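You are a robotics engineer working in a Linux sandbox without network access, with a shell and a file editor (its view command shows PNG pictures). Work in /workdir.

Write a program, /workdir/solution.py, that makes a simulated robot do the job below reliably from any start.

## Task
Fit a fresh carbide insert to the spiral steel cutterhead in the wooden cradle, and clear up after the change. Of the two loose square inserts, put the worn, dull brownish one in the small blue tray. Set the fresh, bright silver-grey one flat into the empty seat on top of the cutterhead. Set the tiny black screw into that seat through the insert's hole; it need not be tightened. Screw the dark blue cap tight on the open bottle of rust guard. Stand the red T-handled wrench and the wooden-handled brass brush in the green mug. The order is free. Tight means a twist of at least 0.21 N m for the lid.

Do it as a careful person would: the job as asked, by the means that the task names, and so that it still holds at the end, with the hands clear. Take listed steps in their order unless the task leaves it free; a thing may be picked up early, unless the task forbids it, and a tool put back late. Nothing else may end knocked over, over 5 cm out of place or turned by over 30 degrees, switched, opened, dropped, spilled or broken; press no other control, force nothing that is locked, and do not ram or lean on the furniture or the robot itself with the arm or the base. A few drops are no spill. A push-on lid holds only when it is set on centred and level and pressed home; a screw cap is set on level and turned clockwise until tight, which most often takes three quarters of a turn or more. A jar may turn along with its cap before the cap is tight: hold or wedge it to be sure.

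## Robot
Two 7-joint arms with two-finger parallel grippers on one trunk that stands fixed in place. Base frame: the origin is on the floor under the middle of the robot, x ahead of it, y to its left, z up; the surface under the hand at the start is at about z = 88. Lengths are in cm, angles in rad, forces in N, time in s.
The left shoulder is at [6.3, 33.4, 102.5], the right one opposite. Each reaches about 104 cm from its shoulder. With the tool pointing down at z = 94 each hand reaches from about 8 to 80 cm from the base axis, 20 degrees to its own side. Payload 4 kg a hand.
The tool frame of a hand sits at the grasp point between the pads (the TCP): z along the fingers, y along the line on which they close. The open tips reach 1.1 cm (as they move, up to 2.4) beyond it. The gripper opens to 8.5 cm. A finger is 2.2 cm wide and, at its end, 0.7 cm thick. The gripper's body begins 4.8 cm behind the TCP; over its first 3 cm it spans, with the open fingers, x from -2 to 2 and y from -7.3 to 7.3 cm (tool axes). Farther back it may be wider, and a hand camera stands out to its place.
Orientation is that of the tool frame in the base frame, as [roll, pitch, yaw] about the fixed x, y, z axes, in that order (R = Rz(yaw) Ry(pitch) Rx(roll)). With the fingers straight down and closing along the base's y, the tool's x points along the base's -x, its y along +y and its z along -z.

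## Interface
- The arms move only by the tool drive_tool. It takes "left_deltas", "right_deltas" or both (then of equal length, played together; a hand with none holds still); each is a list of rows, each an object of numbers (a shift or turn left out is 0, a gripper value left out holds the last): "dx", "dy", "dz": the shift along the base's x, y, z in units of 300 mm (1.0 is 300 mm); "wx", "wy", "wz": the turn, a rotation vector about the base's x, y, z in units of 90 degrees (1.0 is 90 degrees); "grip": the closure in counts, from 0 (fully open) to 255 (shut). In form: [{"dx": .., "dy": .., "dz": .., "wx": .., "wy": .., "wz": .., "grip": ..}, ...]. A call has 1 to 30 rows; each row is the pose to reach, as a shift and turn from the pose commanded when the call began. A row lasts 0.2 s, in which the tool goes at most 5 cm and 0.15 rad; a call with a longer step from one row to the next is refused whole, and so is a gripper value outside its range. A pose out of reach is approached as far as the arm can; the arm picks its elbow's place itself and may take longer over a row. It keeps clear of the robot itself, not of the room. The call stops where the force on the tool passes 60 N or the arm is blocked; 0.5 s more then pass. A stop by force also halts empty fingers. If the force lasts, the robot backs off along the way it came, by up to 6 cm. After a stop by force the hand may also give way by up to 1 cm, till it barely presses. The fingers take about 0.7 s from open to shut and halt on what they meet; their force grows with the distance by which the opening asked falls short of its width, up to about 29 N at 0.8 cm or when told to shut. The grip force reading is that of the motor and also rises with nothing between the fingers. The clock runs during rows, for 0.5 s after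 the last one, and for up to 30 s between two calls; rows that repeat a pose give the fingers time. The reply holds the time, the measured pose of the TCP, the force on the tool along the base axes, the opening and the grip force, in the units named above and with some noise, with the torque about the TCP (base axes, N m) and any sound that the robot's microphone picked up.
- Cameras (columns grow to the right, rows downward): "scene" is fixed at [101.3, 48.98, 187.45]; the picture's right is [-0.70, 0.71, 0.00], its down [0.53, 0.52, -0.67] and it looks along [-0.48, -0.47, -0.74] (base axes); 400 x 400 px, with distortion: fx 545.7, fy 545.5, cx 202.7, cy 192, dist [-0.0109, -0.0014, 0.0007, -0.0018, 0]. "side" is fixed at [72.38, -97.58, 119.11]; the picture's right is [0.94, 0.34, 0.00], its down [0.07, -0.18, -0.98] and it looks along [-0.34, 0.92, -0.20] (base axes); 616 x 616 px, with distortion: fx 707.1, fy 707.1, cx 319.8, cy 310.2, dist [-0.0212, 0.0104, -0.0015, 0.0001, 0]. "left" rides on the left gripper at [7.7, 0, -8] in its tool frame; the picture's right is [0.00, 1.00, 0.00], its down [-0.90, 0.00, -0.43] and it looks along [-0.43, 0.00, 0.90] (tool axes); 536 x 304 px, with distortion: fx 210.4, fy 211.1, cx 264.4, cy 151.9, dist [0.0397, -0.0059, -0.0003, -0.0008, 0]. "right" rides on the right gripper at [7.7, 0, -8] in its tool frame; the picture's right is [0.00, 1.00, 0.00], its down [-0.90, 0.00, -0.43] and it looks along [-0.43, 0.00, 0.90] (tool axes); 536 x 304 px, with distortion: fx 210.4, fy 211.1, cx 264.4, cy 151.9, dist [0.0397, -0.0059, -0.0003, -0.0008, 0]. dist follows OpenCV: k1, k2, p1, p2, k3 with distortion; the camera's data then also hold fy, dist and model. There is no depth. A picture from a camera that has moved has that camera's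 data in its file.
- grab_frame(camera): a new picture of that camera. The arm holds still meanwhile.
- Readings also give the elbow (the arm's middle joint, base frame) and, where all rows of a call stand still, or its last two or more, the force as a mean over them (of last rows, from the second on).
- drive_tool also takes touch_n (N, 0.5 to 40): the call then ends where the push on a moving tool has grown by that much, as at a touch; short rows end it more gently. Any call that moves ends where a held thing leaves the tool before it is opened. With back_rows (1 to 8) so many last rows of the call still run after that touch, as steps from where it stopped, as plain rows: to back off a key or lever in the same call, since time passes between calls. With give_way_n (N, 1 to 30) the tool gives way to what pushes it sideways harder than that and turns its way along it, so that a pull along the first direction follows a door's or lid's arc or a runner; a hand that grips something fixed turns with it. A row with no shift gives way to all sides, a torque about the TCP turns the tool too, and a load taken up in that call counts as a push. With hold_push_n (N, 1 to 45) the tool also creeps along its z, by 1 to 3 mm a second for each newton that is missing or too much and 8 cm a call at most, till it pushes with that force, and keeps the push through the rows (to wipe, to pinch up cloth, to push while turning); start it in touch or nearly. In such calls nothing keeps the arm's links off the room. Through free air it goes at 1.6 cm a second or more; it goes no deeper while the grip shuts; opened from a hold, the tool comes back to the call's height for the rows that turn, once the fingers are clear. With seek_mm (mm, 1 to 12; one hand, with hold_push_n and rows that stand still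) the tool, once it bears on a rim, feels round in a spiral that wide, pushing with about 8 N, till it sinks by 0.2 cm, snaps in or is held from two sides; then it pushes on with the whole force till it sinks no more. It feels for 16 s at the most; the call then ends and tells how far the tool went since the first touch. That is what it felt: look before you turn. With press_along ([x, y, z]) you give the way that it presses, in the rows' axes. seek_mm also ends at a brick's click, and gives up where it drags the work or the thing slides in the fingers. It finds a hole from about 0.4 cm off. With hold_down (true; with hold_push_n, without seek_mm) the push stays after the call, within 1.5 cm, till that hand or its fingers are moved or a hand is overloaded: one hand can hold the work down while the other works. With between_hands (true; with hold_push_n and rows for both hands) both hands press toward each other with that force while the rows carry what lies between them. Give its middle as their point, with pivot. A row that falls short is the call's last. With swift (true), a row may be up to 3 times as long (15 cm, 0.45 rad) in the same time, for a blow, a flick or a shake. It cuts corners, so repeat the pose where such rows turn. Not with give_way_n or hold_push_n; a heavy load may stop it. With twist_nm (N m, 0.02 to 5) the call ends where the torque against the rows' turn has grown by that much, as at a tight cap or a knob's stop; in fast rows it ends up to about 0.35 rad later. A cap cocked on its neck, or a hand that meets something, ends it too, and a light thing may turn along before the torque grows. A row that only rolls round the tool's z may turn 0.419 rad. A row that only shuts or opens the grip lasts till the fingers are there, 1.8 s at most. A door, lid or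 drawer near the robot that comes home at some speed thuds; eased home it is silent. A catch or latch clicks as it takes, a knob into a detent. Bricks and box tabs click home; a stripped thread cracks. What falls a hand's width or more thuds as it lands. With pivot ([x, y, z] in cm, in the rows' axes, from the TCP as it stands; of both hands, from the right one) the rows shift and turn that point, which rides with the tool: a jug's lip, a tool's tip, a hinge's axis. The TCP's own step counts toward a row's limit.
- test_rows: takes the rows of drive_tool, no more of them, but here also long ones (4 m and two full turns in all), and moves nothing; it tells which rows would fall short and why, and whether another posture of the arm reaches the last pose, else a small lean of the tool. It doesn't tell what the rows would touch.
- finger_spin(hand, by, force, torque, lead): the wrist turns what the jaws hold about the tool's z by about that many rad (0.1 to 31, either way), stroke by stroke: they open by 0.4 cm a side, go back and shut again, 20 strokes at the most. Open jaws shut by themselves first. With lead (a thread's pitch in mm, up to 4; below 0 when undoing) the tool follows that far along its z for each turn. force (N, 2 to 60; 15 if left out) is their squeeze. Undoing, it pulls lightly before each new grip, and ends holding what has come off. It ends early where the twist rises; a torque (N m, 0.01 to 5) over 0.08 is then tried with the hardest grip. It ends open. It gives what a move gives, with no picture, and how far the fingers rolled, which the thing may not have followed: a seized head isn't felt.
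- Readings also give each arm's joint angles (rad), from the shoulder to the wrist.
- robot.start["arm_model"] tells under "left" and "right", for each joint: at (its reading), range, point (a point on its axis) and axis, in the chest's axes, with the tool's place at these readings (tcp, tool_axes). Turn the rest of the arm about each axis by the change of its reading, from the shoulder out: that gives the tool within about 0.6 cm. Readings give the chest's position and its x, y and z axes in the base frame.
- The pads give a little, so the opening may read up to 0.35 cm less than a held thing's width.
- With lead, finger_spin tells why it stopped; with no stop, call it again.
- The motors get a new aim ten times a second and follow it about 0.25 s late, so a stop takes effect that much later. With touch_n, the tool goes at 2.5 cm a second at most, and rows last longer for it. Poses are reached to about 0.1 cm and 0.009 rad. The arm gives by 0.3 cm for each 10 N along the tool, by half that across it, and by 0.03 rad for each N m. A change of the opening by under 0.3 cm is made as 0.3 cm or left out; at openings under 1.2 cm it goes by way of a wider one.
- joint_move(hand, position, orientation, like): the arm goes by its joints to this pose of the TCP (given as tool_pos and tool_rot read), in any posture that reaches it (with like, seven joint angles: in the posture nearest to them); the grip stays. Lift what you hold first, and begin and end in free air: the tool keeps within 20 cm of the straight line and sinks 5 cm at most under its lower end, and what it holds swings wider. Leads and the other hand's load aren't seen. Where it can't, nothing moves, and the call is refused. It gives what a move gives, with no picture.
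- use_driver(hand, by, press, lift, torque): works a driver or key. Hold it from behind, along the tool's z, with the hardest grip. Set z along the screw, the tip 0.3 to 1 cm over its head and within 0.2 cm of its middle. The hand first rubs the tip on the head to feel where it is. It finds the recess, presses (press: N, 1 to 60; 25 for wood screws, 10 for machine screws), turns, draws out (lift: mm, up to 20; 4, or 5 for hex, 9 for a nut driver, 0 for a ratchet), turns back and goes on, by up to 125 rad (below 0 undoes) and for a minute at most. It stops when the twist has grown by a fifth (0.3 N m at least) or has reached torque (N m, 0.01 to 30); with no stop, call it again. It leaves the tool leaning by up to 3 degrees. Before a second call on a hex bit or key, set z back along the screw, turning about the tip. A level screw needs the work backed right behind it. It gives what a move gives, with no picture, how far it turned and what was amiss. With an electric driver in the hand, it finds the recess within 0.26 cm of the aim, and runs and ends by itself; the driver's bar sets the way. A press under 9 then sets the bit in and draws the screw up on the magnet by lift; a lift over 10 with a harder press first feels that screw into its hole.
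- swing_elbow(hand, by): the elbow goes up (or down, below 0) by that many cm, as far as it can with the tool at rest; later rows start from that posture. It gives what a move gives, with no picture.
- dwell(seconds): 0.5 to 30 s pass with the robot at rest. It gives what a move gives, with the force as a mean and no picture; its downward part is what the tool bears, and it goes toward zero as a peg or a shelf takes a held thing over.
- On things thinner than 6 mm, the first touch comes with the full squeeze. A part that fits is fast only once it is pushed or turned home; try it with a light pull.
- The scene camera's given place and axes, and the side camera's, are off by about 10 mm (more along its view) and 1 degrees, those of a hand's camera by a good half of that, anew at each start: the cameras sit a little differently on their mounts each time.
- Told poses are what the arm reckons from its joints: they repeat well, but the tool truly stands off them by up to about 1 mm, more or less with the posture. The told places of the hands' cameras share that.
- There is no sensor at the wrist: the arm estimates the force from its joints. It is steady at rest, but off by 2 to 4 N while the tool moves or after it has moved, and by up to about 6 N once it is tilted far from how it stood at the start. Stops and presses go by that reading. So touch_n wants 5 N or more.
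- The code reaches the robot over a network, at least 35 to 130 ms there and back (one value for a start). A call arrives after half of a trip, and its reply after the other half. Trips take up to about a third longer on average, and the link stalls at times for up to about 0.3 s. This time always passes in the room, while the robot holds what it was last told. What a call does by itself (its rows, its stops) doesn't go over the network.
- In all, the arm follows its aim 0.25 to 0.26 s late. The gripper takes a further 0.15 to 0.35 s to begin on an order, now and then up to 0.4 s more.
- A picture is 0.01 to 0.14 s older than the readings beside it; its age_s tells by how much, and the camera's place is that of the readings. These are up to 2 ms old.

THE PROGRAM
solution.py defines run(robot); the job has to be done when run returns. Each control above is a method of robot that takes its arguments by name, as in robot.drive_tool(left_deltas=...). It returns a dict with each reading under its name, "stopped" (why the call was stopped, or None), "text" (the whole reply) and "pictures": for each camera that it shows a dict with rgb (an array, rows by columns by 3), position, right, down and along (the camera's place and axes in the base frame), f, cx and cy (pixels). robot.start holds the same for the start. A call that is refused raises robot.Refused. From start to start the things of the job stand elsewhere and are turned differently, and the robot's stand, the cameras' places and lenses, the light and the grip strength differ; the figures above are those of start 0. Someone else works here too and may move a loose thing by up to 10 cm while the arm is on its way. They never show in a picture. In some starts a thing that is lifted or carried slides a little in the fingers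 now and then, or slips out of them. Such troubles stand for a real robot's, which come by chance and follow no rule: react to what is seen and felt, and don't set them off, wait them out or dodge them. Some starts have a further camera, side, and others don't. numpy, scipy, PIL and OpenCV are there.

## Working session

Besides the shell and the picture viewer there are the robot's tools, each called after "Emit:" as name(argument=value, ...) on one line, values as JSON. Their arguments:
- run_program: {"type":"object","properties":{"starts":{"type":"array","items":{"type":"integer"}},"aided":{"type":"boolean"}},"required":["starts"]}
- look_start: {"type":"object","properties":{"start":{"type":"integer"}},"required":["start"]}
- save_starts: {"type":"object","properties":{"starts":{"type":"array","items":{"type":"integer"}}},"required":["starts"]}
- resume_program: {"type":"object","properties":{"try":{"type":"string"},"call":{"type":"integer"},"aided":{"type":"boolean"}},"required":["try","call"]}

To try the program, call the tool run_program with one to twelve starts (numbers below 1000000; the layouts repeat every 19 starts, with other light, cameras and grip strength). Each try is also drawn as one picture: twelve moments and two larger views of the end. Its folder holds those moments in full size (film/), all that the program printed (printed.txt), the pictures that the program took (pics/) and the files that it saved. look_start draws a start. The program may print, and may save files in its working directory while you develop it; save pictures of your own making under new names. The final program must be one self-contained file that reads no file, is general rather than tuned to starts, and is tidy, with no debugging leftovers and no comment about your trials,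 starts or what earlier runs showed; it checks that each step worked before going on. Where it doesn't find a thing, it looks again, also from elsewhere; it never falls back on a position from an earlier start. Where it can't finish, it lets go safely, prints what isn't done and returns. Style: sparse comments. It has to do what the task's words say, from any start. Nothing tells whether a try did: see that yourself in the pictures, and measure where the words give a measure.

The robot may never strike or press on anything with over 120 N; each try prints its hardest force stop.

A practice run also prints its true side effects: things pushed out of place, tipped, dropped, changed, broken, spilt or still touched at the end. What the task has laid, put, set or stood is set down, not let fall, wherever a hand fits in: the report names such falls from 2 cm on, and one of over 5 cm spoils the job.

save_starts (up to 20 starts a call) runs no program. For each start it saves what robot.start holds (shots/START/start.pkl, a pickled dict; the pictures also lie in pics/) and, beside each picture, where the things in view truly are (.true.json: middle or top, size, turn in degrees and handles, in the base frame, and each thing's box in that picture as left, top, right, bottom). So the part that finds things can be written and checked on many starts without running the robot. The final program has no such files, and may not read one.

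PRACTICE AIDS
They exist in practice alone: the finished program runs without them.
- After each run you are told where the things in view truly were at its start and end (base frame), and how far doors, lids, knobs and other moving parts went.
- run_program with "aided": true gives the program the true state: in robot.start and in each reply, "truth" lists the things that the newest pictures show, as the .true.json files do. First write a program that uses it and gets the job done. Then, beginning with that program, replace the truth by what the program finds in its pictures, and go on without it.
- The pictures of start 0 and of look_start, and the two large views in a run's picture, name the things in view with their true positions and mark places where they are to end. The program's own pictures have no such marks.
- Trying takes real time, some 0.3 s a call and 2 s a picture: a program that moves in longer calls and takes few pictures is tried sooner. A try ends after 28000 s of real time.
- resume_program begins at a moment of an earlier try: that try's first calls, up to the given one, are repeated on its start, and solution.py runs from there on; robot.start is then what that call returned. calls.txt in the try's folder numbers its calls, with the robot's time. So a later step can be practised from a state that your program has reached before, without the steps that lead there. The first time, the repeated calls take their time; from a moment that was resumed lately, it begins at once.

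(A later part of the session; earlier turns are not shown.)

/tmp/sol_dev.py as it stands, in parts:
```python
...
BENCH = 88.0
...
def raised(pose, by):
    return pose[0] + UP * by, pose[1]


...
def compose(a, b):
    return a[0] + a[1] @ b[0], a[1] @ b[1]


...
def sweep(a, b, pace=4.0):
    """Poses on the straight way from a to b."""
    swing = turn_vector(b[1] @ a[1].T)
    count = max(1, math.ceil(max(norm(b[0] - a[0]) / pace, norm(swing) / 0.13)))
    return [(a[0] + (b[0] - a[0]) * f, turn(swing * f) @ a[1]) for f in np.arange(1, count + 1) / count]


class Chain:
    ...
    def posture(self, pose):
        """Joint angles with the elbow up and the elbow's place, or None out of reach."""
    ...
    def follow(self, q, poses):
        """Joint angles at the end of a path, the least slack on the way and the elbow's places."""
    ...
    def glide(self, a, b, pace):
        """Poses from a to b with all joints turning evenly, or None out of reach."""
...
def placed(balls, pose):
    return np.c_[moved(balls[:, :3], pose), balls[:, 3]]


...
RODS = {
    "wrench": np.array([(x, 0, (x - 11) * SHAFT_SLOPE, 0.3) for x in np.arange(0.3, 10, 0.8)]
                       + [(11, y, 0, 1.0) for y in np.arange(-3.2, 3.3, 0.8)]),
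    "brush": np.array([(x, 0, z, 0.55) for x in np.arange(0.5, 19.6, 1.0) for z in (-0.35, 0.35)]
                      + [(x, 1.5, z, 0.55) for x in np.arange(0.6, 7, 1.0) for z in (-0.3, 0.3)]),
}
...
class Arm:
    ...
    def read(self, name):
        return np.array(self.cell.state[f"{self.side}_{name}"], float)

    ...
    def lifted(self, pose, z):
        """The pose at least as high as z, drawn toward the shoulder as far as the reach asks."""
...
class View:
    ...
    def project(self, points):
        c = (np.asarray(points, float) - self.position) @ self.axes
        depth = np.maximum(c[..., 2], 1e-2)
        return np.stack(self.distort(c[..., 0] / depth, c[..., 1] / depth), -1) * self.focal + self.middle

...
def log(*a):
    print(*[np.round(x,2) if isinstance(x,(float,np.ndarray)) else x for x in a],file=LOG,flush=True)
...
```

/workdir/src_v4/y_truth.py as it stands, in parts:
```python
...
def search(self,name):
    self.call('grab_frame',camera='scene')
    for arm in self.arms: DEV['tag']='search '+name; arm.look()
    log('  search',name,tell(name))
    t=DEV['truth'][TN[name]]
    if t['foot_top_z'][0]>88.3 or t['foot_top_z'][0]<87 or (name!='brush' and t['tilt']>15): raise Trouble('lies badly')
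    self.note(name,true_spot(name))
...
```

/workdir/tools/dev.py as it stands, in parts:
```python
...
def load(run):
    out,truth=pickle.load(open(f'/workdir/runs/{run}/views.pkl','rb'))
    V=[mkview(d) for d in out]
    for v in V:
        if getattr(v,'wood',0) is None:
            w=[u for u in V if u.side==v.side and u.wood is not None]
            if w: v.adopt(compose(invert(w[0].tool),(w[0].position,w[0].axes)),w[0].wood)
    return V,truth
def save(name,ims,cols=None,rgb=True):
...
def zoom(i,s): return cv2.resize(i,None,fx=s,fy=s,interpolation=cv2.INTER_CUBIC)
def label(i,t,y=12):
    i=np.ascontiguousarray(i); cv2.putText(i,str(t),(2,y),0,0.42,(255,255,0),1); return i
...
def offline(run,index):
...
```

View /workdir/view/a.png

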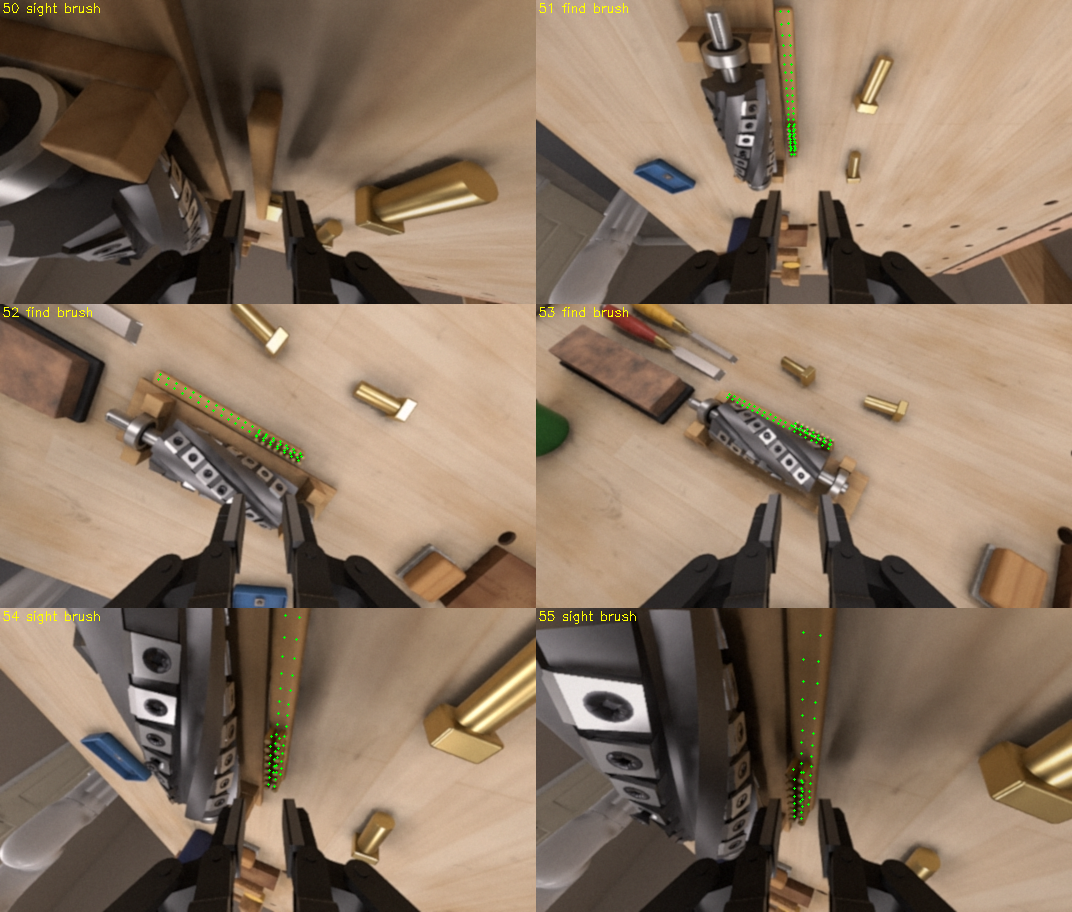

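```bash
cd /workdir; cut -c1-165 runs/049_start66/log.txt | sed -n '/step fresh/,$p' | grep -v "stopped in row .* touch\|sight fresh\|sight seat" | head -150
```

```text
== step fresh #103 t 248.5
  plan fresh left 1.14 True [51.5 -9.6 90.4] yaw -91 lean 0 cpu 0.21
  feel True left #110 t 259.1 [51.46 -9.59 90.41] F [-0.9 -0.3  2.8] open 2.23 0.1
    squeeze 1.42 1.51 8.6 90.44
  squeezed left #112 t 262.7 [51.49 -9.61 90.44] F [-0.6 -0.9  5.1] open 1.51 8.6
  load fresh v30 share 0.45 [0.   0.   2.19] pitch 0.0  open 1.39 0.0
  TROUBLE in take the fresh slipped out
  locate fresh 2 score 1.00 at [51.6 -9.5] yaw 0 cpu 0.42
== step fresh #120 t 274.0
  plan fresh left 1.09 True [51.6 -9.4 90.4] yaw -90 lean 0 cpu 0.22
  feel True left #127 t 287.1 [51.59 -9.4  90.42] F [ 0.2 -0.3  1.9] open 2.28 0.0
    squeeze 1.42 1.49 2.9 90.43
    squeeze 1.4 1.49 2.8 90.41
    squeeze 1.38 1.49 19.3 90.44
    squeeze 1.4 1.49 1.4 90.44
    squeeze 1.38 1.49 19.3 90.43
    squeeze 1.4 1.49 3.2 90.45
  squeezed left #139 t 307.7 [51.52 -9.53 90.45] F [-1.6 -1.2  4.7] open 1.49 3.2
  load fresh v35 share 0.55 [0.  0.  2.2] pitch 0.0  open 1.37 0.0
  TROUBLE in take the fresh slipped out
  locate fresh 2 score 0.98 at [51.5 -9.4] yaw 90 cpu 0.39
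== step fresh #147 t 319.0
  plan fresh left 1.01 True [51.5 -9.3 90.4] yaw -90 lean 0 cpu 0.21
  feel True left #154 t 331.9 [51.51 -9.34 90.41] F [-0.6 -1.2  1.2] open 2.35 0.1
    squeeze 1.42 1.49 2.1 90.41
    squeeze 1.4 1.49 16.8 90.42
    squeeze 1.42 1.49 1.0 90.44
    squeeze 1.4 1.49 2.7 90.41
    squeeze 1.38 1.49 22.2 90.43
    squeeze 1.4 1.49 2.2 90.43
    squeeze 1.38 1.49 22.5 90.43
  squeezed left #168 t 357.6 [51.55 -9.38 90.43] F [-1.1 -1.   5.6] open 1.49 22.5
  load fresh v40 share 0.98 [-0.06 -0.    2.18] pitch -0.0  open 1.49 22.5
  took left #170 t 359.6 [51.45 -9.29 92.92] F [-0.8 -0.1 -3.2] open 1.49 22.5
   # 171 drive_tool 362.6 ['stopped in row 12 (left hand): the held thing left the tool; the commanded pose is now the measured one']
  load fresh v41 share 0.6 [-0.06 -0.    2.18] pitch -0.0  open 1.37 0.2
  locate fresh 2 score 0.54 at [ 46.9 -10.3] yaw 37 cpu 0.48
== step fresh #178 t 371.0
  plan fresh left 1.55 True [ 47.1 -10.5  90.4] yaw -51 lean 0 cpu 0.21
  feel True left #185 t 382.8 [ 47.04 -10.49  90.41] F [ 0.5 -0.3  0.2] open 2.28 0.1
   # 186 drive_tool 384.6 ['stopped in row 4 (left hand): the held thing left the tool; the commanded pose is now the measured one']
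    squeeze 1.42 1.39 6.5 90.43
  squeezed left #187 t 386.4 [ 47.13 -10.53  90.43] F [-0.2  0.6  5.1] open 1.39 6.5
  load fresh v46 share 0.88 [-0.07  0.    2.18] pitch 0.0  open 1.39 6.5
  took left #189 t 388.4 [ 47.04 -10.5   93.09] F [ 0.4 -0.3 -4. ] open 1.39 6.5
  load fresh v48 share 0.84 [-0.08  0.    2.18] pitch 0.0  open 1.39 6.7
  feel True left #198 t 403.3 [53.31  6.95 97.85] F [ 1.4 -0.8  1.3] open 1.39 6.7
  confirm fresh v50 share 0.64 off [-0.02 -0.07] seat off [ 0.28 -0.16] {}
  feel True left #205 t 412.2 [53.53  6.71 97.87] F [ 0.8 -1.1  0.8] open 0.0 13.4
  confirm fresh v51 share 0.67 off [ 0.07 -0.06] seat off [ 0.07 -0.06] {}
   result fresh {}
== step screw #209 t 416.7
  inspect [ 36.12 -16.32  88.77] score 0.95 pitch 0.0 yaw 0.0 {} cpu 1.08
  sight screw v55 score 0.91 at [ 36.2 -16.3] yaw 0
  sight screw v56 score 0.91 at [ 36.3 -16.3] yaw 0
  plan screw left 1.55 True [ 36.3 -16.3  90.4] yaw -45 lean 0 cpu 1.54
    squeeze 0.9 1.01 0.0 90.63
    squeeze 0.88 0.96 2.3 90.65
  squeezed left #227 t 457.1 [ 36.32 -16.28  90.65] F [-0.3  0.2 -0.3] open 0.96 2.3
  load screw v57 share 0.91 [-0.06  0.    1.88] pitch -0.0  open 0.96 3.0
  took left #229 t 459.1 [ 36.24 -16.33  93.4 ] F [ 0.3 -0.2 -2.5] open 0.96 3.0
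  load screw v59 share 0.8 [0.02 0.1  1.88] pitch -0.0  open 0.96 2.7
  feel True left #238 t 473.6 [52.99  6.98 97.92] F [ 0.2 -1.   2.3] open 0.96 2.9
   # 241 finger_spin 498.8 ['fingers rolled: 6.283', 'strokes: 3']
    squeeze 0.9 0.96 0.6 98.03
    squeeze 0.88 0.96 0.7 98.03
    squeeze 0.86 0.96 1.4 98.03
  squeezed left #247 t 508.8 [52.94  7.   98.03] F [-0.1 -0.3 -0.8] open 0.96 1.4
  TROUBLE in confirm the screw is not where it was set
  confirm screw v61 share 0.71 off [-0.15 -0.33] seat off [-0.15 -0.33] {}
  locate screw 2 NONE cpu 0.37
  locate screw 3 NONE cpu 0.55
  locate screw 12 NONE cpu 2.04
  locate screw 12 NONE cpu 1.42
  TROUBLE in find the screw is nowhere to be seen
== step wrench #320 t 636.2
  sight wrench v89 score 0.97 at [ 66.4 -19.8] yaw -46
  sight wrench v90 score 0.98 at [ 66.4 -19.8] yaw -46
  plan wrench right -0.45 False [ 70.4 -23.9  90.6] yaw -46 lean 34 cpu 0.14
  feel False right #326 t 648.7 [ 70.39 -23.96  90.7 ] F [-0.6  0.8 -0.7] open 2.04 0.1
  took right #329 t 653.1 [ 69.8  -23.21  93.47] F [ 0.5 -0.8 -2.3] open 0.48 20.4
  relay [ 66.   -15.    88.97] 270.0 cpu 1.73
  feel True right #332 t 661.7 [ 66.06 -20.69  90.8 ] F [-0.1 -1.2  1.8] open 0.48 20.7
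  sight wrench v91 score 0.96 at [ 65.9 -15.1] yaw -89
  sight wrench v92 score 0.96 at [ 66.  -15.1] yaw -89
  plan wrench right 1.03 True [ 65.8 -24.2  90.9] yaw 93 lean 33 cpu 0.21
  feel False right #341 t 678.7 [ 65.84 -24.25  91.04] F [ 1.1 -2.1 -0.3] open 1.99 0.1
  took right #344 t 683.1 [ 65.6  -24.95  93.7 ] F [-0.2 -1.2 -1.2] open 0.55 20.8
  sight mug v93 score 0.89 at [39.4 27.2] yaw 126
  load wrench v95 share 0.79 [6.42 0.02 6.65] pitch -33.18  open 0.55 21.2
  feel False right #351 t 700.3 [39.89 27.81 99.69] F [-0.5 -1.3 -1.5] open 0.55 21.0
  feel True right #353 t 707.2 [38.99 27.65 97.85] F [-1.8 -1.4  0.2] open 0.55 21.0
  standing wrench 1.0 foot [-3.1  0.  -8.6] lean 29.71
   result wrench {}
== step brush #357 t 711.1
  sight brush v98 score 0.91 at [61.  -3.2] yaw 93
  sight brush v99 score 0.89 at [61.1 -3.2] yaw 93
  plan brush left 0.68 True [60.7 11.8 91. ] yaw -84 lean 29 cpu 0.96
  feel False left #365 t 728.9 [60.71 11.9  91.16] F [ 2.2 -0.9  2. ] open 2.28 0.1
  took left #368 t 733.2 [60.93 12.5  93.95] F [ 1.6 -2.4 -3.6] open 1.2 22.7
   # 369 drive_tool 735.0 ['stopped in row 5 (left hand): the held thing left the tool; the commanded pose is now the measured one']
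  locate brush 3 score 0.83 at [59.2 -2.4] yaw 93 cpu 2.44
== step brush #377 t 743.1
  sight brush v103 score 0.85 at [59.3 -2.4] yaw 93
  sight brush v104 score 0.65 at [59.2 -2.4] yaw 93
  plan brush left -0.78 False [59.7  2.3 91.8] yaw -83 lean 30 cpu 0.26
  feel False left #383 t 752.6 [59.66  2.27 91.9 ] F [ 2.6 -0.2  0.7] open 2.28 0.1
  took left #386 t 757.1 [60.07  2.83 94.43] F [-0.1 -0.3 -2.8] open 1.39 22.9
  relay [ 63.   -15.    88.55] 90.0 cpu 4.18
  feel True left #389 t 769.0 [ 62.92 -10.34  92.08] F [ 1.4 -1.   2.8] open 1.39 23.0
  sight brush v105 score 0.88 at [ 63. -15.] yaw 90
  sight brush v106 score 0.83 at [ 63.  -15.1] yaw 90
  plan brush left 0.81 True [63.6  4.4 91. ] yaw 94 lean 39 cpu 2.29
  feel False left #397 t 785.3 [63.59  4.41 91.1 ] F [ 1.5 -0.4  2.3] open 3.0 0.0
  took left #400 t 789.5 [63.82  5.23 93.84] F [ 2.6 -1.1 -0.7] open 1.85 22.7
   # 401 drive_tool 791.4 ['stopped in row 6 (left hand): the held thing left the tool; the commanded pose is now the measured one']
  reset left [-0.2   0.2   0.    1.    0.    1.93  0.01]
  locate brush 3 score 0.87 at [ 59.5 -11. ] yaw 88 cpu 2.11
== step brush #411 t 810.8
  sight brush v110 score 0.89 at [ 59.5 -11. ] yaw 88
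  sight brush v111 score 0.87 at [ 59.5 -10.9] yaw 88
  plan brush left 0.68 True [60.7  7.8 91.1] yaw 91 lean 29 cpu 0.69
  feel False left #417 t 824.0 [60.69  7.83 91.28] F [ 1.3 -1.1  1.2] open 3.0 0.0
  took left #420 t 828.3 [61.04  8.47 94.04] F [ 0.6 -1.1 -1.5] open 1.85 22.9
  sight mug v112 score 0.94 at [39.3 27.4] yaw 126
  load brush v114 share 0.16 [-15.71   0.    10.62] pitch -25.78  open 1.8 23.2
  feel True left #428 t 845.4 [ 37.67  24.57 117.91] F [-0.4 -0.8 -2.5] open 1.8 22.5
  sight mug v115 score 0.95 at [39.2 27.4] yaw 126
  load brush v117 share 0.16 [-15.71   0.    10.62] pitch -25.78  open 1.8 23.2
  feel True left #436 t 852.0 [ 37.56  24.59 117.89] F [ 0.3 -0.2 -2.1] open 1.8 22.3
  sight mug v118 score 0.95 at [39.3 27.5] yaw 126
  load brush v120 share 0.15 [-15.71   0.    10.62] pitch -25.78  open 1.8 22.4
  feel True left #444 t 858.6 [ 37.58  24.53 117.89] F [ 0.6 -0.6 -3.1] open 1.8 22.8
  sight mug v121 score 0.96 at [39.3 27.5] yaw 126
  load brush v123 share 0.17 [-15.71   0.    10.62] pitch -25.78  open 1.8 22.6
  feel True left #452 t 865.2 [ 37.54  24.61 117.93] F [-0.1 -0.4 -2.4] open 1.8 22.7
  feel True left #459 t 885.5 [60.19  7.88 91.35] F [ 3.  -0.5  2.4] open 1.8 22.4
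== step brush #461 t 889.0
  sight brush v124 score 0.90 at [ 59.7 -11. ] yaw 89
  sight brush v125 score 0.87 at [ 59.7 -10.9] yaw 89
  plan brush left 0.66 True [60.8  7.8 91.1] yaw 91 lean 29 cpu 0.78
  feel False left #467 t 895.9 [60.81  7.84 91.17] F [ 1.4 -0.8  1.9] open 3.0 0.2
  took left #470 t 900.1 [61.03  8.46 94.07] F [ 1.8 -2.6 -1.7] open 1.85 22.7
   # 471 drive_tool 902.5 ['stopped in row 8 (left hand): the held thing left the tool; the commanded pose is now the measured one']
  locate brush 3 score 0.85 at [65.6  1. ] yaw 144 cpu 4.39
== step brush #477 t 909.3
  sight brush v129 score 0.79 at [65.6  0.9] yaw 144
  sight brush v130 score 0.81 at [65.5  0.8] yaw 144
  plan brush right 0.96 True [52.4  9.9 99.2] yaw 137 lean 14 cpu 0.44
  feel False right #484 t 930.1 [52.47  9.89 99.29] F [-0.2 -0.1 -1. ] open 3.0 0.0
```

```bash
cd /workdir; cut -c1-165 runs/049_start66/log.txt | sed -n '/#484/,$p' | grep -v "stopped in row .* touch\|sight fresh\|sight seat" | head -60; cd tools; cat > u2.py <<'EOF'
from dev import *
V,T=load('049_start66')
ims=[]
for i in (46,48,50,51,59,60,61,62,63,64):
    v=V[i]
    p=np.array(V[50].spots['seat'][0]) if i not in(46,48,59) else compose(v.tool,v.grasp)[0]
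    u=v.project(p); x,y=int(u[0]),int(u[1]); r=50
    im=cv2.getRectSubPix(v.rgb,(2*r,2*r),(x,y))
    ims.append(label(zoom(im,2.5),f'{i} {v.tag}'))
save('a',ims,5)
EOF
python3 u2.py
```

```text
  feel False right #484 t 930.1 [52.47  9.89 99.29] F [-0.2 -0.1 -1. ] open 3.0 0.0
  took right #488 t 935.8 [ 52.12   9.78 102.32] F [-0.4 -0.8 -1.4] open 1.8 22.8
  sight mug v131 score 0.85 at [39.4 27.4] yaw 126
  load brush v133 share 0.22 [-13.92  -0.    13.31] pitch -37.24  open 1.8 22.2
  feel True right #495 t 949.0 [ 37.79  25.57 118.19] F [-0.8 -1.  -0.3] open 1.8 22.8
  sight mug v134 score 0.82 at [39.4 27.4] yaw 126
  load brush v136 share 0.2 [-13.92  -0.    13.31] pitch -37.24  open 1.8 22.8
  feel True right #503 t 955.7 [ 37.83  25.58 118.21] F [-0.5  0.8  0.8] open 1.8 22.4
  sight mug v137 score 0.82 at [39.4 27.4] yaw 126
  load brush v139 share 0.25 [-13.92  -0.    13.31] pitch -37.24  open 1.8 22.8
  feel True right #511 t 962.2 [ 37.81  25.6  118.54] F [0.8 0.4 0.8] open 1.8 22.9
  sight mug v140 score 0.82 at [39.4 27.5] yaw 126
  load brush v142 share 0.25 [-13.92  -0.    13.31] pitch -37.24  open 1.8 22.7
  feel True right #519 t 968.6 [ 37.84  25.6  118.44] F [-0.3 -0.1 -0.2] open 1.8 22.7
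  route merit right -4.2 [ 37.8  25.6 120. ] yaw 15 lean 53 -> [ 52.9  10.6 101.3] yaw 149 lean 13
  reset right [-0.19  0.21  0.01  1.   -0.    1.94  0.  ]
  route merit right -4.43 [ 43.3 -40.5 124. ] yaw -12 lean 0 -> [ 52.9  10.6 101.3] yaw 149 lean 13
  relay [63.    0.   88.55] 270.0 cpu 1.66
   # 524 drive_tool 985.0 ['stopped in row 15 (right hand): the held thing left the tool; the commanded pose is now the measured one']
  locate brush 3 score 0.91 at [59.5 -4.1] yaw -77 cpu 2.5
== step brush #530 t 992.0
  sight brush v146 score 0.88 at [59.5 -4. ] yaw -77
  sight brush v147 score 0.84 at [59.4 -4. ] yaw -77
  plan brush right 1.03 True [ 62.2 -18.4  91.1] yaw -75 lean 19 cpu 0.39
  feel False right #536 t 1003.0 [ 62.21 -18.4   91.18] F [ 1.2 -0.5  0.5] open 3.0 0.0
  took right #539 t 1007.4 [ 61.98 -18.83  94.22] F [-0.7 -0.9 -1.3] open 1.85 23.3
  sight mug v148 score 0.83 at [39.3 27.4] yaw 126
  load brush v150 share 0.34 [-13.54   0.     6.28] pitch -14.32  open 1.85 22.4
  feel False right #547 t 1026.1 [ 37.36  24.96 105.53] F [1.2 0.9 0.3] open 1.85 22.4
  feel True right #549 t 1032.7 [ 37.41  24.97 103.19] F [ 0.2 -0.7  0.7] open 1.85 22.7
  standing brush 0.99 foot [ 1.53  1.29 -8.6 ] lean 26.09
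   result brush {}
  reset right [-0.2   0.21  0.01  1.   -0.    1.94  0.  ]
end # 557 t 1051.0 cpu 77.48 views 153
```

View /workdir/view/a.png

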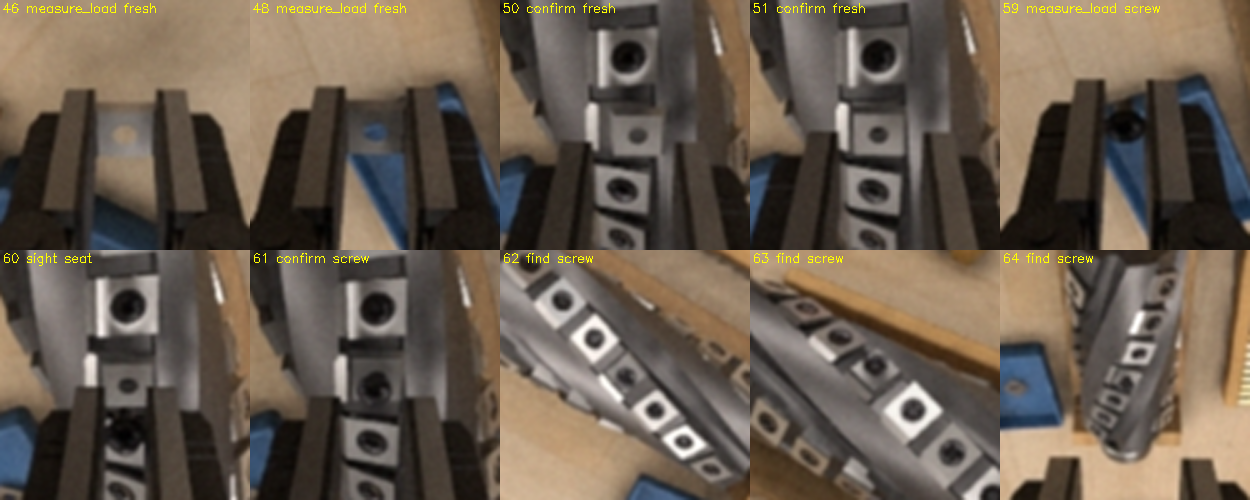

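```bash
cd /workdir/tools; cat > u3.py <<'EOF'
from dev import *
V,T=load('049_start66')
ims=[]
for i,j in ((113,114),(114,114),(132,133),(133,133),(149,150),(150,150)):
    v=V[i]; im=v.rgb.copy(); h=V[j]
    for b in placed(RODS['brush'],compose(h.tool,h.grasp)):
        u=v.project(b[:3]); cv2.circle(im,(int(u[0]),int(u[1])),1,(0,255,0),-1)
    ims.append(label(im,f'{i} {v.tag} {v.side}'))
save('a',ims,2)
EOF
python3 u3.py; cat ../src/d_view.py
```

```text
def ramp(values, low, high):
    return np.clip((values - low) / (high - low), 0, 1)


def sample(image, pixels):
    pixels = np.clip(pixels, -50, 2000).astype(np.float32)
    return cv2.remap(image, pixels[..., 0], pixels[..., 1], cv2.INTER_LINEAR)


def disc(radius, z=0.0):
    return heading(around(28)) * radius + UP * z


def drum(radius, low, high):
    return np.vstack([disc(radius, low), disc(radius, high)])


def brick(xs, ys, zs, corner=0.0):
    inner = np.array(list(product((xs[0] + corner, xs[1] - corner), (ys[0] + corner, ys[1] - corner), zs)))
    return (inner[:, None] + heading(around(12 if corner else 1)) * corner).reshape(-1, 3)


def shells(balls):
    spikes = np.array([unit(spike) for spike in product((-1, 0, 1), repeat=3)])
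    return [ball[:3] + spikes * (1.1 * ball[3] + 0.05) for ball in balls]


def hand_screens(width, pose):
    """Convex bodies that cover the gripper closely."""
    h, tip = width / 2, fingertip(width)
    links = hand_balls(width)[:FINGER_BALLS:4]
    bodies = [brick((-1.15, 1.15), (h - 0.04, h + 0.75), (tip - 3.9, tip - 0.1)),
              brick((-0.9, 0.9), (h + 0.6, h + 1.4), (tip - 3.9, tip - 0.9)),
              np.vstack(shells(links[3:7])), np.vstack(shells(links[5:] + [0.2, 0, 0, 0.1]))]
    return [moved(body * [1, side, 1], pose) for body in bodies for side in (1, -1)]


class View:
    """A hand camera's picture with the camera's pose and what the robot itself hides in it."""

    def __init__(self, picture, arm):
        self.rgb = np.ascontiguousarray(picture["rgb"])
        self.focal = np.array([picture["f"], picture.get("fy", picture["f"])], float)
        self.middle = np.array([picture["cx"], picture["cy"]], float)
        self.dist = np.array(picture.get("dist", np.zeros(5)), float)
        self.tool, self.opening = arm.pose, arm.opening
        self.screens = hand_screens(arm.opening, arm.pose) + shells(arm.other.body(laden=False))
        self.adopt(arm.mount, arm.wood)

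    def adopt(self, mount, wood):
        (self.position, self.axes), self.wood = compose(self.tool, mount), wood

    def without(self, bodies):
        """The same view with these convex bodies screened off too."""
        view = copy(self)
        view.paints, view.screens = self.paints, self.screens + bodies
        vars(view).pop("free", None)
        return view

    def shades(self):
        """Light, warmth (red over blue) and greenness, on a log scale."""
        mix = np.array([[1 / 3, 1, -0.5], [1 / 3, 0, 1], [1 / 3, -1, -0.5]], np.float32)
        return np.log(cv2.GaussianBlur(self.rgb.astype(np.float32), (0, 0), 0.6) + 8) @ mix

    @cached_property
    def paints(self):
        """How much each pixel is of each colour, judged against the bench's wood."""
        light, warm, green = (self.shades() - self.wood).transpose(2, 0, 1)
        woody = ramp(np.abs(warm), 0.17, 0.09) * ramp(np.abs(green), 0.055, 0.03)
        light = light - np.median(np.r_[light[(woody > 0.8) & (light > -0.7)], np.zeros(500, np.float32)])
        edgy = ramp(np.hypot(*np.gradient(light)) + 2 * np.hypot(*np.gradient(warm)), 0.03, 0.1)
        redness = self.rgb.astype(np.float32) @ np.float32([1, 0, -0.6])
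        ground = cv2.morphologyEx(cv2.GaussianBlur(redness, (0, 0), 1.5), cv2.MORPH_CLOSE, np.ones((31, 31)))
        return {
            "dark": -light, "light": light, "tone": np.dstack([-light, -warm]), "edgy": edgy,
            "wood": woody * ramp(light, -0.55, -0.35) * ramp(cv2.GaussianBlur(edgy, (0, 0), 1.0), 0.6, 0.3),
            "black": ramp(light, -0.35, -0.9) * ramp(warm, 0.2, 0.05),
            "soot": ramp(redness / np.maximum(ground, 5), 0.75, 0.47),
            "navy": ramp(green, -0.055, -0.1) * ramp(warm, -0.1, -0.3) * ramp(light, -0.15, -0.4),
            "blue": ramp(warm, -0.45, -0.75) * ramp(green, -0.11, -0.06),
            "green": ramp(green, 0.12, 0.4) * ramp(warm, 0.25, 0.1),
            "red": ramp(green, -0.1, -0.35) * ramp(warm, -0.15, 0.1),
            "tan": ramp(warm, 0.08, 0.3) * ramp(green, -0.1, -0.01),
            "brass": ramp(warm, 0.08, 0.3) * ramp(green, 0.04, 0.11),
            "steel": ramp(warm, -0.1, -0.22) * ramp(warm, -0.5, -0.4) * ramp(np.abs(green + 0.03), 0.09, 0.05)}

    @cached_property
    def free(self):
        mask = np.ones(self.rgb.shape[:2], np.float32)
        for corners in self.screens:
            rays = corners - self.position
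            if (rays @ self.axes[:, 2] > 0.1 * np.linalg.norm(rays, axis=1)).all():
                cv2.fillConvexPoly(mask, cv2.convexHull(np.round(self.project(corners)).astype(np.int32)), 0)
        return mask

    def distort(self, x, y):
        k1, k2, p1, p2, k3 = self.dist
        r2 = np.minimum(x * x + y * y, 3.0)
        gain = 1 + r2 * (k1 + r2 * (k2 + r2 * k3))
        return (x * gain + 2 * p1 * x * y + p2 * (r2 + 2 * x * x),
                y * gain + 2 * p2 * x * y + p1 * (r2 + 2 * y * y))

    def project(self, points):
        c = (np.asarray(points, float) - self.position) @ self.axes
        depth = np.maximum(c[..., 2], 1e-2)
        return np.stack(self.distort(c[..., 0] / depth, c[..., 1] / depth), -1) * self.focal + self.middle

    def outline(self, corners):
        """Points round a convex body as seen from here, or along a single edge, and their outward normals."""
        pixels = self.project(corners)
        ring = [0, 1]
        if len(corners) > 2:
            ring = cv2.convexHull(np.clip(pixels, -3000, 3000).astype(np.float32), returnPoints=False)[:, 0]
            ring = np.r_[ring, ring[0]]
        way = np.r_[0, np.cumsum(np.linalg.norm(np.diff(pixels[ring], axis=0), axis=1))]
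        count = int(np.clip(way[-1] / 2, 5, 200))
        at = (np.arange(count) + 0.5) * way[-1] / count
        points, ahead = (np.stack([np.interp(at + more, way, axis) for axis in corners[ring].T], -1) for more in (0, 0.2))
        along = self.project(ahead) - self.project(points)
        return points, along[:, ::-1] * [1, -1] / np.maximum(np.linalg.norm(along, axis=1, keepdims=True), 1e-9)

    def edges(self, paint, pixels, normals, reach):
        """How far along each normal the paint falls off most steeply, and by how much; nan where it is hidden."""
        steps = np.arange(-reach - 2, reach + 2.1, 0.25)
        across = pixels[:, None] + normals[:, None] * steps[:, None]
        fall = -8 * gaussian_filter1d(sample(self.paints[paint], across), 2.5, axis=1, order=1)
        if fall.ndim > 2:
            fall = np.linalg.norm(fall * [1, 2], axis=2)
        seen = sample(self.free, across) > 0.99
        usable = (seen[:, :-16] & seen[:, 8:-8] & seen[:, 16:]) * fall[:, 8:-8]
        peak = (usable * (1 - 0.4 * (steps[8:-8] / reach) ** 2)).argmax(1)
        rows = np.arange(len(peak))
        before, top, after = (fall[rows, peak + k] for k in (7, 8, 9))
        offsets = steps[peak + 8] + np.clip((before - after) / np.minimum(before - 2 * top + after, -1e-6), -2, 2) / 8
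        return offsets, np.where(seen[:, len(steps) // 2], usable[rows, peak], np.nan)


def snap(views, parts, frame, slack, reaches):
    """Move a frame within slack (three shifts, three turns) till its parts' outlines lie on the edges seen.

    Returns the frame and the share of the outline in sight that found its edge.
    """
    slack, gone, share = np.array(slack, float), np.zeros(6), 0.0
    for reach in reaches:
        found = []
        for view, (paint, corners) in product(views, parts):
            points, normals = view.outline(moved(corners, frame))
            pixels = view.project(points)
            moves = [axis for axis in frame[1].T] + [np.cross(axis, points - frame[0]) for axis in frame[1].T]
            rates = [((view.project(points + 1e-3 * move) - pixels) * normals).sum(1) * 1e3 for move in moves]
            found.append(np.c_[(*rates, *view.edges(paint, pixels, normals, reach))])
        found = np.vstack(found)
        found = found[np.isfinite(found[:, 7])]
        if len(found) < 8:
            return frame, 0.0
        rates, offsets, trust = found[:, :6] * slack, found[:, 6], ramp(found[:, 7], 0.04, 0.25)
        step = np.zeros(6)
        for scale in (1.0, 0.5, 0.3, 0.2, 0.2, 0.2):
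            weighted = rates.T * trust / (1 + ((offsets - rates @ step) / (scale * (reach + 1))) ** 2)
            step = np.linalg.solve(weighted @ rates + 4 * np.eye(6), weighted @ offsets - 4 * gone)
        gone += step
        frame = compose(frame, (step[:3] * slack[:3], turn(step[3:] * slack[3:])))
        share = float(np.mean((found[:, 7] > 0.08) & (np.abs(offsets - rates @ step) < 1.5)))
    return frame, share


def finger_edges(width):
    """Edges of the fingertips in the tool frame, their dark side to the right: those against the bench come first."""
    h, tip = width / 2, fingertip(width) + 0.035
    edges = np.array([[(-1.1, h, tip - 3.3), (-1.1, h, tip - 0.9)], [(-0.4, h, tip), (0.4, h, tip)],
                      [(1.015, h + 0.15, tip - 0.22), (1.015, h + 0.6, tip - 0.22)],
                      [(1.1, h + 0.13, tip - 0.8), (1.1, h + 0.13, tip - 3.5)],
                      [(1.1, h + 0.64, tip - 3.5), (1.1, h + 0.64, tip - 1.5)]])
    return [each for edge in edges for each in (edge, edge[::-1] * [1, -1, 1])]
```

View /workdir/view/a.png

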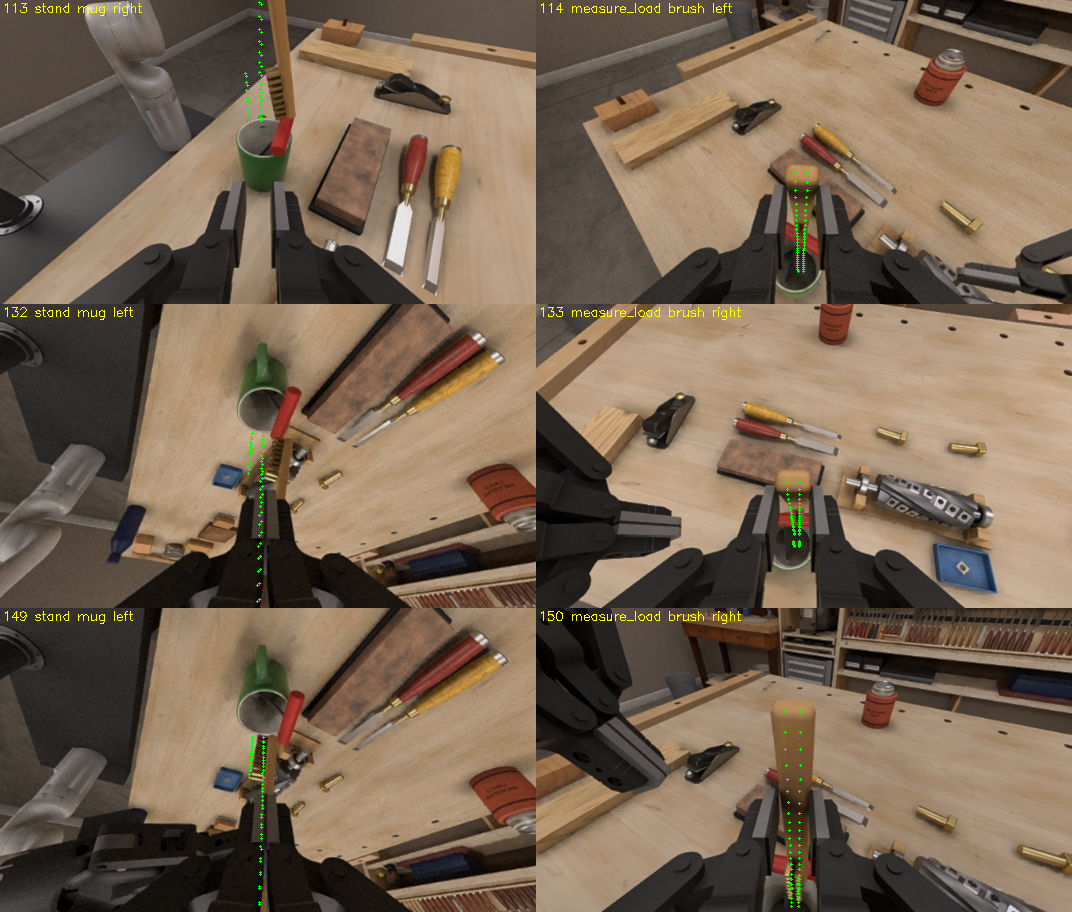

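```bash
cd /workdir/tools; cat > u4.py <<'EOF'
import glob,re
for d in sorted(glob.glob('/workdir/runs/04[679]_*')+glob.glob('/workdir/runs/031_*')):
    L=open(d+'/log.txt').read().split('\n'); cur=None; out=[]
    for l in L:
        m=re.match(r'== step (\w+)',l)
        if m: cur=m.group(1)
        m=re.search(r'took (\w+) .*open ([\d.]+) ([\d.]+)',l)
        if m: out.append(f'{cur[:2]}{float(m.group(3)):.0f}')
        if 'held thing left' in l and out and cur in('wrench','brush','cap'): out[-1]+='!r'+re.search(r'row (\d+)',l).group(1)
        if 'TROUBLE in take' in l and 'slipped' in l: out.append(cur[:2]+'X')
        if re.match(r'== step',l) and out and out[-1][:2]==cur[:2]: out[-1]+='*'
        m=re.search(r'load (brush|wrench) \S+ share ([\d.]+) .*pitch (\S+)',l)
        if m: out[-1]+=f'({float(m.group(2)):.1f},{float(m.group(3)):.0f})'
    print(d[-7:],' '.join(out)[:210])
EOF
python3 u4.py
```

```text
start38 ca38 wo8 fr4 sc2 wr36(0.9,-39) br39(0.7,-14)
start39 ca21 wo11 fr11 wr19(0.7,-40) br21(0.6,-38)
start40 ca38 wo5 fr4 sc2 wr37!r6 wrX* wr36(1.0,-38) br38(0.6,-39)(0.7,-40)
start41 ca32 wo6 frX* fr11 sc1 wr30(0.8,-41) br31(0.7,-41)(0.7,-41)
start42 ca26 wo3 fr7 scX* scX* sc1 wr24 wr24(0.9,-33) br26(0.7,-37)
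start43 ca31 wo9 fr3 sc1 wr31 wr29(0.7,-39) br31(0.6,-38)
start44 ca39 wo4 fr4 sc4 wr37(0.9,-33) br38(0.7,-37)
start45 ca43 wo7 fr8 sc1 wr44 wr41(0.8,-32) br44(0.6,-37)
start46 ca28 wo5 fr5 sc1 wr26(0.9,-39) br28(0.7,-25)
start47 ca38 wo11 wo4 fr4 sc4 wr35 wr36(0.5,-32) br38(0.6,-37)
start48 ca28 wo5 fr3 sc1 wr26(0.5,-33) br28!r5* br28(0.7,-30)(0.7,-31)
start49 ca40 wo5 fr3 sc5 wr37(0.9,-33) br40(0.7,-38)
start50 ca44 wo6 fr4 sc5 wr41(0.9,-29) br44(0.8,-40)
start51 ca31 wo3 fr7 sc4 wr31 wr29(0.9,-39) br31(0.7,-37)
start52 ca36 wo4 fr8 sc1 wr35(0.6,-33) br37(0.6,-38)
start53 ca34 wo3 fr11 sc4 wr31 wr31(1.0,-39) br33(0.7,-37)
start54 ca37 woX* wo7 fr6 sc4 wr35(0.9,-39) br36(0.7,-37)
start55 ca25 wo10 fr9 fr9 sc3 wr22 wr23(0.9,-40) br25 br25(0.7,0)
start56 ca43 wo9 frX* fr6 sc4 wr40 wr40(0.9,-39) br43(0.7,-37)
start57 ca42 wo4 fr4 sc5 wr40(0.9,-39) br43(0.7,-14)
start58 ca22 wo10 fr10 sc2 wr20(0.7,-39) br22!r4*******
start59 ca41 wo6 fr7 sc5 wr41 wr38(1.0,-39) br41(0.6,-37)
start60 ca34 wo10 fr3 sc2!r7 wrX* wr31(0.9,-39) br34(0.6,-38)
start61 ca34 wo7 fr8 sc3 wr32 wr32(0.9,-33) br34(0.6,-37)
start62 ca37 wo4 fr9 sc4 wr37 wr34(0.9,-33) br37(0.8,-38)
start63 ca40 wo9 fr6 sc4 wr38(0.9,-33) br39(0.8,-37)
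start64 ca37 wo3 fr5 sc1 wr36(0.7,-24)(0.8,-24) br37(0.7,-33)(0.7,-33)
start65 ca42 wo4 fr7 sc1 wr40(0.9,-36) br42(0.6,-25)
start66 ca23 wo8 wo9 frX* frX* fr22* fr6 sc3 wr20 wr21(0.8,-33) br23!r5* br23 br23!r6* br23(0.2,-26)(0.2,-26)(0.1,-26)(0.2,-26)* br23!r8* br23(0.2,-37)(0.2,-37)(0.2,-37)(0.2,-37)!r15* br23(0.3,-14)
start67 ca32 wo8 fr6 sc3 wr30!r6*!r7 wrX* wr29(0.9,-32) br32(0.6,-37)
start68 ca42 wo2 fr6 sc4 wr39(0.9,-33) br41(0.7,0)
start69 ca38 wo8 fr3 sc3 wr36(0.9,-32) br38(0.8,-37)
```

```bash
cd /workdir; cat > solution.py <<'EOF'
def run(robot):
    r=robot.grab_frame(camera='left')
    for t in r['truth']:
        if 'carbide' in t['name']: print(t)
EOF
```

```text
(no output)
```

Emit:
resume_program(try="049_start66", call=183, aided=true)

```text
start 66: the program ran to its end; ended at 379 s after 1 calls; force stops 0; side effects: carbide insert was dropped, not set down; picture: runs/051_start66/film.png
truly, at the start (base frame, cm): worn carbide insert middle [25.4, -27.8, 88.1], turned 76.0 degrees; insert tray middle [43.6, -7.6, 88.8], turned 96.0 degrees; carbide insert middle [51.4, -9.6, 88.1], turned -1.0 degrees; top insert seat top [52.9, 7.0, 95.2], turned -108.0 degrees; insert screw middle [36.2, -16.3, 88.4], turned -99.0 degrees; rust guard bottle middle [26.1, -34.7, 96.1], turned 32.0 degrees; star wrench middle [70.7, -24.1, 88.9], turned 44.0 degrees; mug top [39.3, 27.3, 88.7], turned 123.0 degrees; brass brush middle [61.1, 6.9, 88.9], turned -87.0 degrees; helical cutterhead middle [52.9, 8.0, 92.3], turned -90.0 degrees; cutterhead cradle middle [52.9, 7.0, 90.3], turned -90.0 degrees; lid middle [30.0, -25.0, 88.8], turned -90.0 degrees; mug middle [38.3, 28.8, 92.7], turned 123.0 degrees; bench dog middle [69.2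, -4.1, 89.1], turned 5.0 degrees; bench dog middle [68.4, 11.9, 89.1], turned -10.0 degrees; polishing block middle [53.4, -26.0, 89.6], turned -5.0 degrees
truly, at the end (base frame, cm): worn carbide insert middle [44.3, -2.1, 88.5], turned 51.0 degrees; insert tray middle [44.4, -1.9, 88.8], turned 96.0 degrees; carbide insert middle [46.8, -10.5, 88.1], turned 130.0 degrees; top insert seat top [52.9, 7.0, 95.2], turned -108.0 degrees; insert screw middle [36.2, -16.3, 88.4], turned -99.0 degrees; rust guard bottle middle [25.9, -34.6, 96.1], turned 32.0 degrees; star wrench middle [70.7, -24.1, 88.9], turned 44.0 degrees; mug top [39.3, 27.3, 88.7], turned 123.0 degrees; brass brush middle [61.1, 6.9, 88.9], turned -87.0 degrees; polishing block middle [53.4, -26.0, 89.6], turned -5.0 degrees; helical cutterhead middle [52.9, 8.0, 92.3], turned -90.0 degrees; cutterhead cradle middle [52.9, 7.0, 90.3], turned -90.0 degrees; bench dog middle [69.2, -4.1, 89.1], turned 5.0 degrees; lid middle [25.9, -34.6, 103.8], turned 0.0 degrees; walnut panel middle [55.9, -39.0, 88.9], turned -90.0 degrees; bench dog middle [68.4, 11.9, 89.1], turned -10.0 degrees
{'name': 'worn carbide insert', 'centre': [44.3, -2.1, 88.5], 'size': [1.5, 1.5, 0.2], 'yaw': 51.0, 'tilt': 0, 'foot_top_z': [88.4, 88.6]}
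{'name': 'carbide insert', 'centre': [46.8, -10.5, 88.1], 'size': [1.5, 1.5, 0.2], 'yaw': 130.0, 'tilt': 180, 'foot_top_z': [88.0, 88.2]}
```

```bash
cd /workdir; cp /tmp/sol_dev.py solution.py; cp -r src src_v5; cd tools; cat > u5.py <<'EOF'
from dev import *
job,V=offline('049_start68',54)
arm=job.arms[0]; ch=arm.chain
goal=V[57].tool; start=raised(V[54].tool,1.5)
print(ch.posture(goal)); print(ch.posture(start))
q=ch.posture(start)[0]
for z in (BENCH+14,BENCH+23):
    top,over=arm.lifted(start,z),arm.lifted(goal,z)
    path=sweep(start,top,2.8)+ch.glide(top,over,4.0)+sweep(over,goal,2.8)
    qq=q
    for i,p in enumerate(path):
        qq,s,e=ch.follow(qq,[p])
        if i%3==0 or i==len(path)-1: print(i,qq,e[0],ch.posture(p)[0])
EOF
python3 u5.py; grep -h "took" ../runs/04[679]*/log.txt | awk '{print $(NF-1)}' | sort -n | uniq -c | awk '$2>1.25&&$2<1.7'
```

```text
(array([ 0.764,  0.694, -0.   ,  1.672,  1.193, -1.223, -0.709]), array([ 25.426, -14.389, 134.825]))
(array([ 0.775,  0.86 , -0.   ,  0.881,  0.16 ,  1.243,  0.78 ]), array([ 28.775, -10.703, 129.941]))
0 [ 0.772  0.826 -0.002  0.867  0.158  1.289  0.79 ] [ 28.546 -11.801 130.986] [ 0.775  0.828 -0.     0.864  0.157  1.291  0.788]
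3 [0.782 0.771 0.023 0.845 0.18  1.283 0.751] [ 27.198 -12.74  132.654] [ 0.775  0.771 -0.     0.845  0.199  1.285  0.74 ]
6 [0.813 0.759 0.098 0.96  0.244 0.932 0.591] [ 26.338 -12.311 132.954] [ 0.773  0.761 -0.     0.958  0.334  0.943  0.542]
9 [0.842 0.749 0.155 1.075 0.283 0.576 0.459] [ 25.544 -11.931 133.212] [ 0.772  0.75  -0.     1.071  0.47   0.601  0.345]
12 [0.842 0.739 0.146 1.187 0.276 0.23  0.404] [ 25.334 -12.185 133.516] [ 0.771  0.74  -0.     1.183  0.605  0.259  0.147]
15 [ 0.718  0.733 -0.091  1.293  0.284 -0.062  0.456] [ 27.541 -14.923 133.779] [ 0.769  0.729 -0.     1.296  0.741 -0.083 -0.051]
18 [ 0.466  0.794 -0.552  1.394  0.479 -0.235  0.457] [ 32.883 -20.203 132.218] [ 0.768  0.719 -0.     1.409  0.877 -0.425 -0.248]
21 [ 0.235  0.973 -1.037  1.497  0.802 -0.238  0.37 ] [ 39.721 -25.831 126.628] [ 0.766  0.708 -0.     1.521  1.012 -0.768 -0.446]
24 [ 0.112  1.335 -1.563  1.607  1.109  0.025  0.306] [ 46.643 -29.627 112.939] [ 0.765  0.697 -0.     1.634  1.148 -1.11  -0.643]
26 [ 0.115  1.477 -1.729  1.645  1.124  0.159  0.336] [ 47.707 -29.48  107.065] [ 0.764  0.694 -0.     1.672  1.193 -1.223 -0.709]
0 [ 0.772  0.817 -0.002  0.891  0.159  1.274  0.787] [ 28.359 -11.986 131.27 ] [ 0.775  0.818 -0.     0.888  0.158  1.277  0.786]
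3 [ 0.771  0.709 -0.006  0.873  0.157  1.399  0.806] [ 26.029 -14.322 134.423] [ 0.775  0.71  -0.     0.87   0.153  1.401  0.806]
6 [ 0.77   0.628 -0.007  0.795  0.155  1.556  0.83 ] [ 24.124 -16.192 136.529] [ 0.775  0.63  -0.     0.791  0.151  1.559  0.83 ]
9 [0.8   0.637 0.064 0.902 0.233 1.205 0.664] [ 23.851 -15.425 136.285] [ 0.774  0.638 -0.     0.901  0.281  1.211  0.638]
12 [0.83  0.645 0.127 1.014 0.298 0.846 0.508] [ 23.512 -14.672 136.062] [ 0.773  0.646 -0.     1.011  0.412  0.863  0.445]
15 [0.854 0.653 0.17  1.125 0.332 0.485 0.389] [ 23.275 -14.017 135.819] [ 0.771  0.654 -0.     1.121  0.542  0.515  0.253]
18 [0.829 0.661 0.116 1.234 0.315 0.143 0.364] [ 23.889 -14.292 135.651] [ 0.77   0.662 -0.     1.231  0.672  0.168  0.061]
21 [ 0.647  0.684 -0.214  1.335  0.359 -0.124  0.42 ] [ 27.476 -17.48  135.166] [ 0.768  0.67  -0.     1.341  0.802 -0.18  -0.132]
24 [ 0.384  0.793 -0.697  1.433  0.61  -0.257  0.378] [ 33.799 -22.519 132.286] [ 0.767  0.678 -0.     1.451  0.933 -0.528 -0.324]
27 [ 0.177  1.035 -1.185  1.536  0.965 -0.201  0.265] [ 41.496 -27.621 124.456] [ 0.766  0.686 -0.     1.561  1.063 -0.876 -0.517]
30 [ 0.12   1.499 -1.757  1.645  1.219  0.186  0.261] [ 47.783 -29.287 106.126] [ 0.764  0.694 -0.     1.672  1.193 -1.224 -0.709]
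31 [ 0.12   1.499 -1.757  1.645  1.219  0.186  0.261] [ 47.783 -29.287 106.126] [ 0.764  0.694 -0.     1.672  1.193 -1.223 -0.709]
      1 1.26
      2 1.39
     11 1.47
     22 1.48
     15 1.49
      3 1.5
      1 1.51
      3 1.52
```

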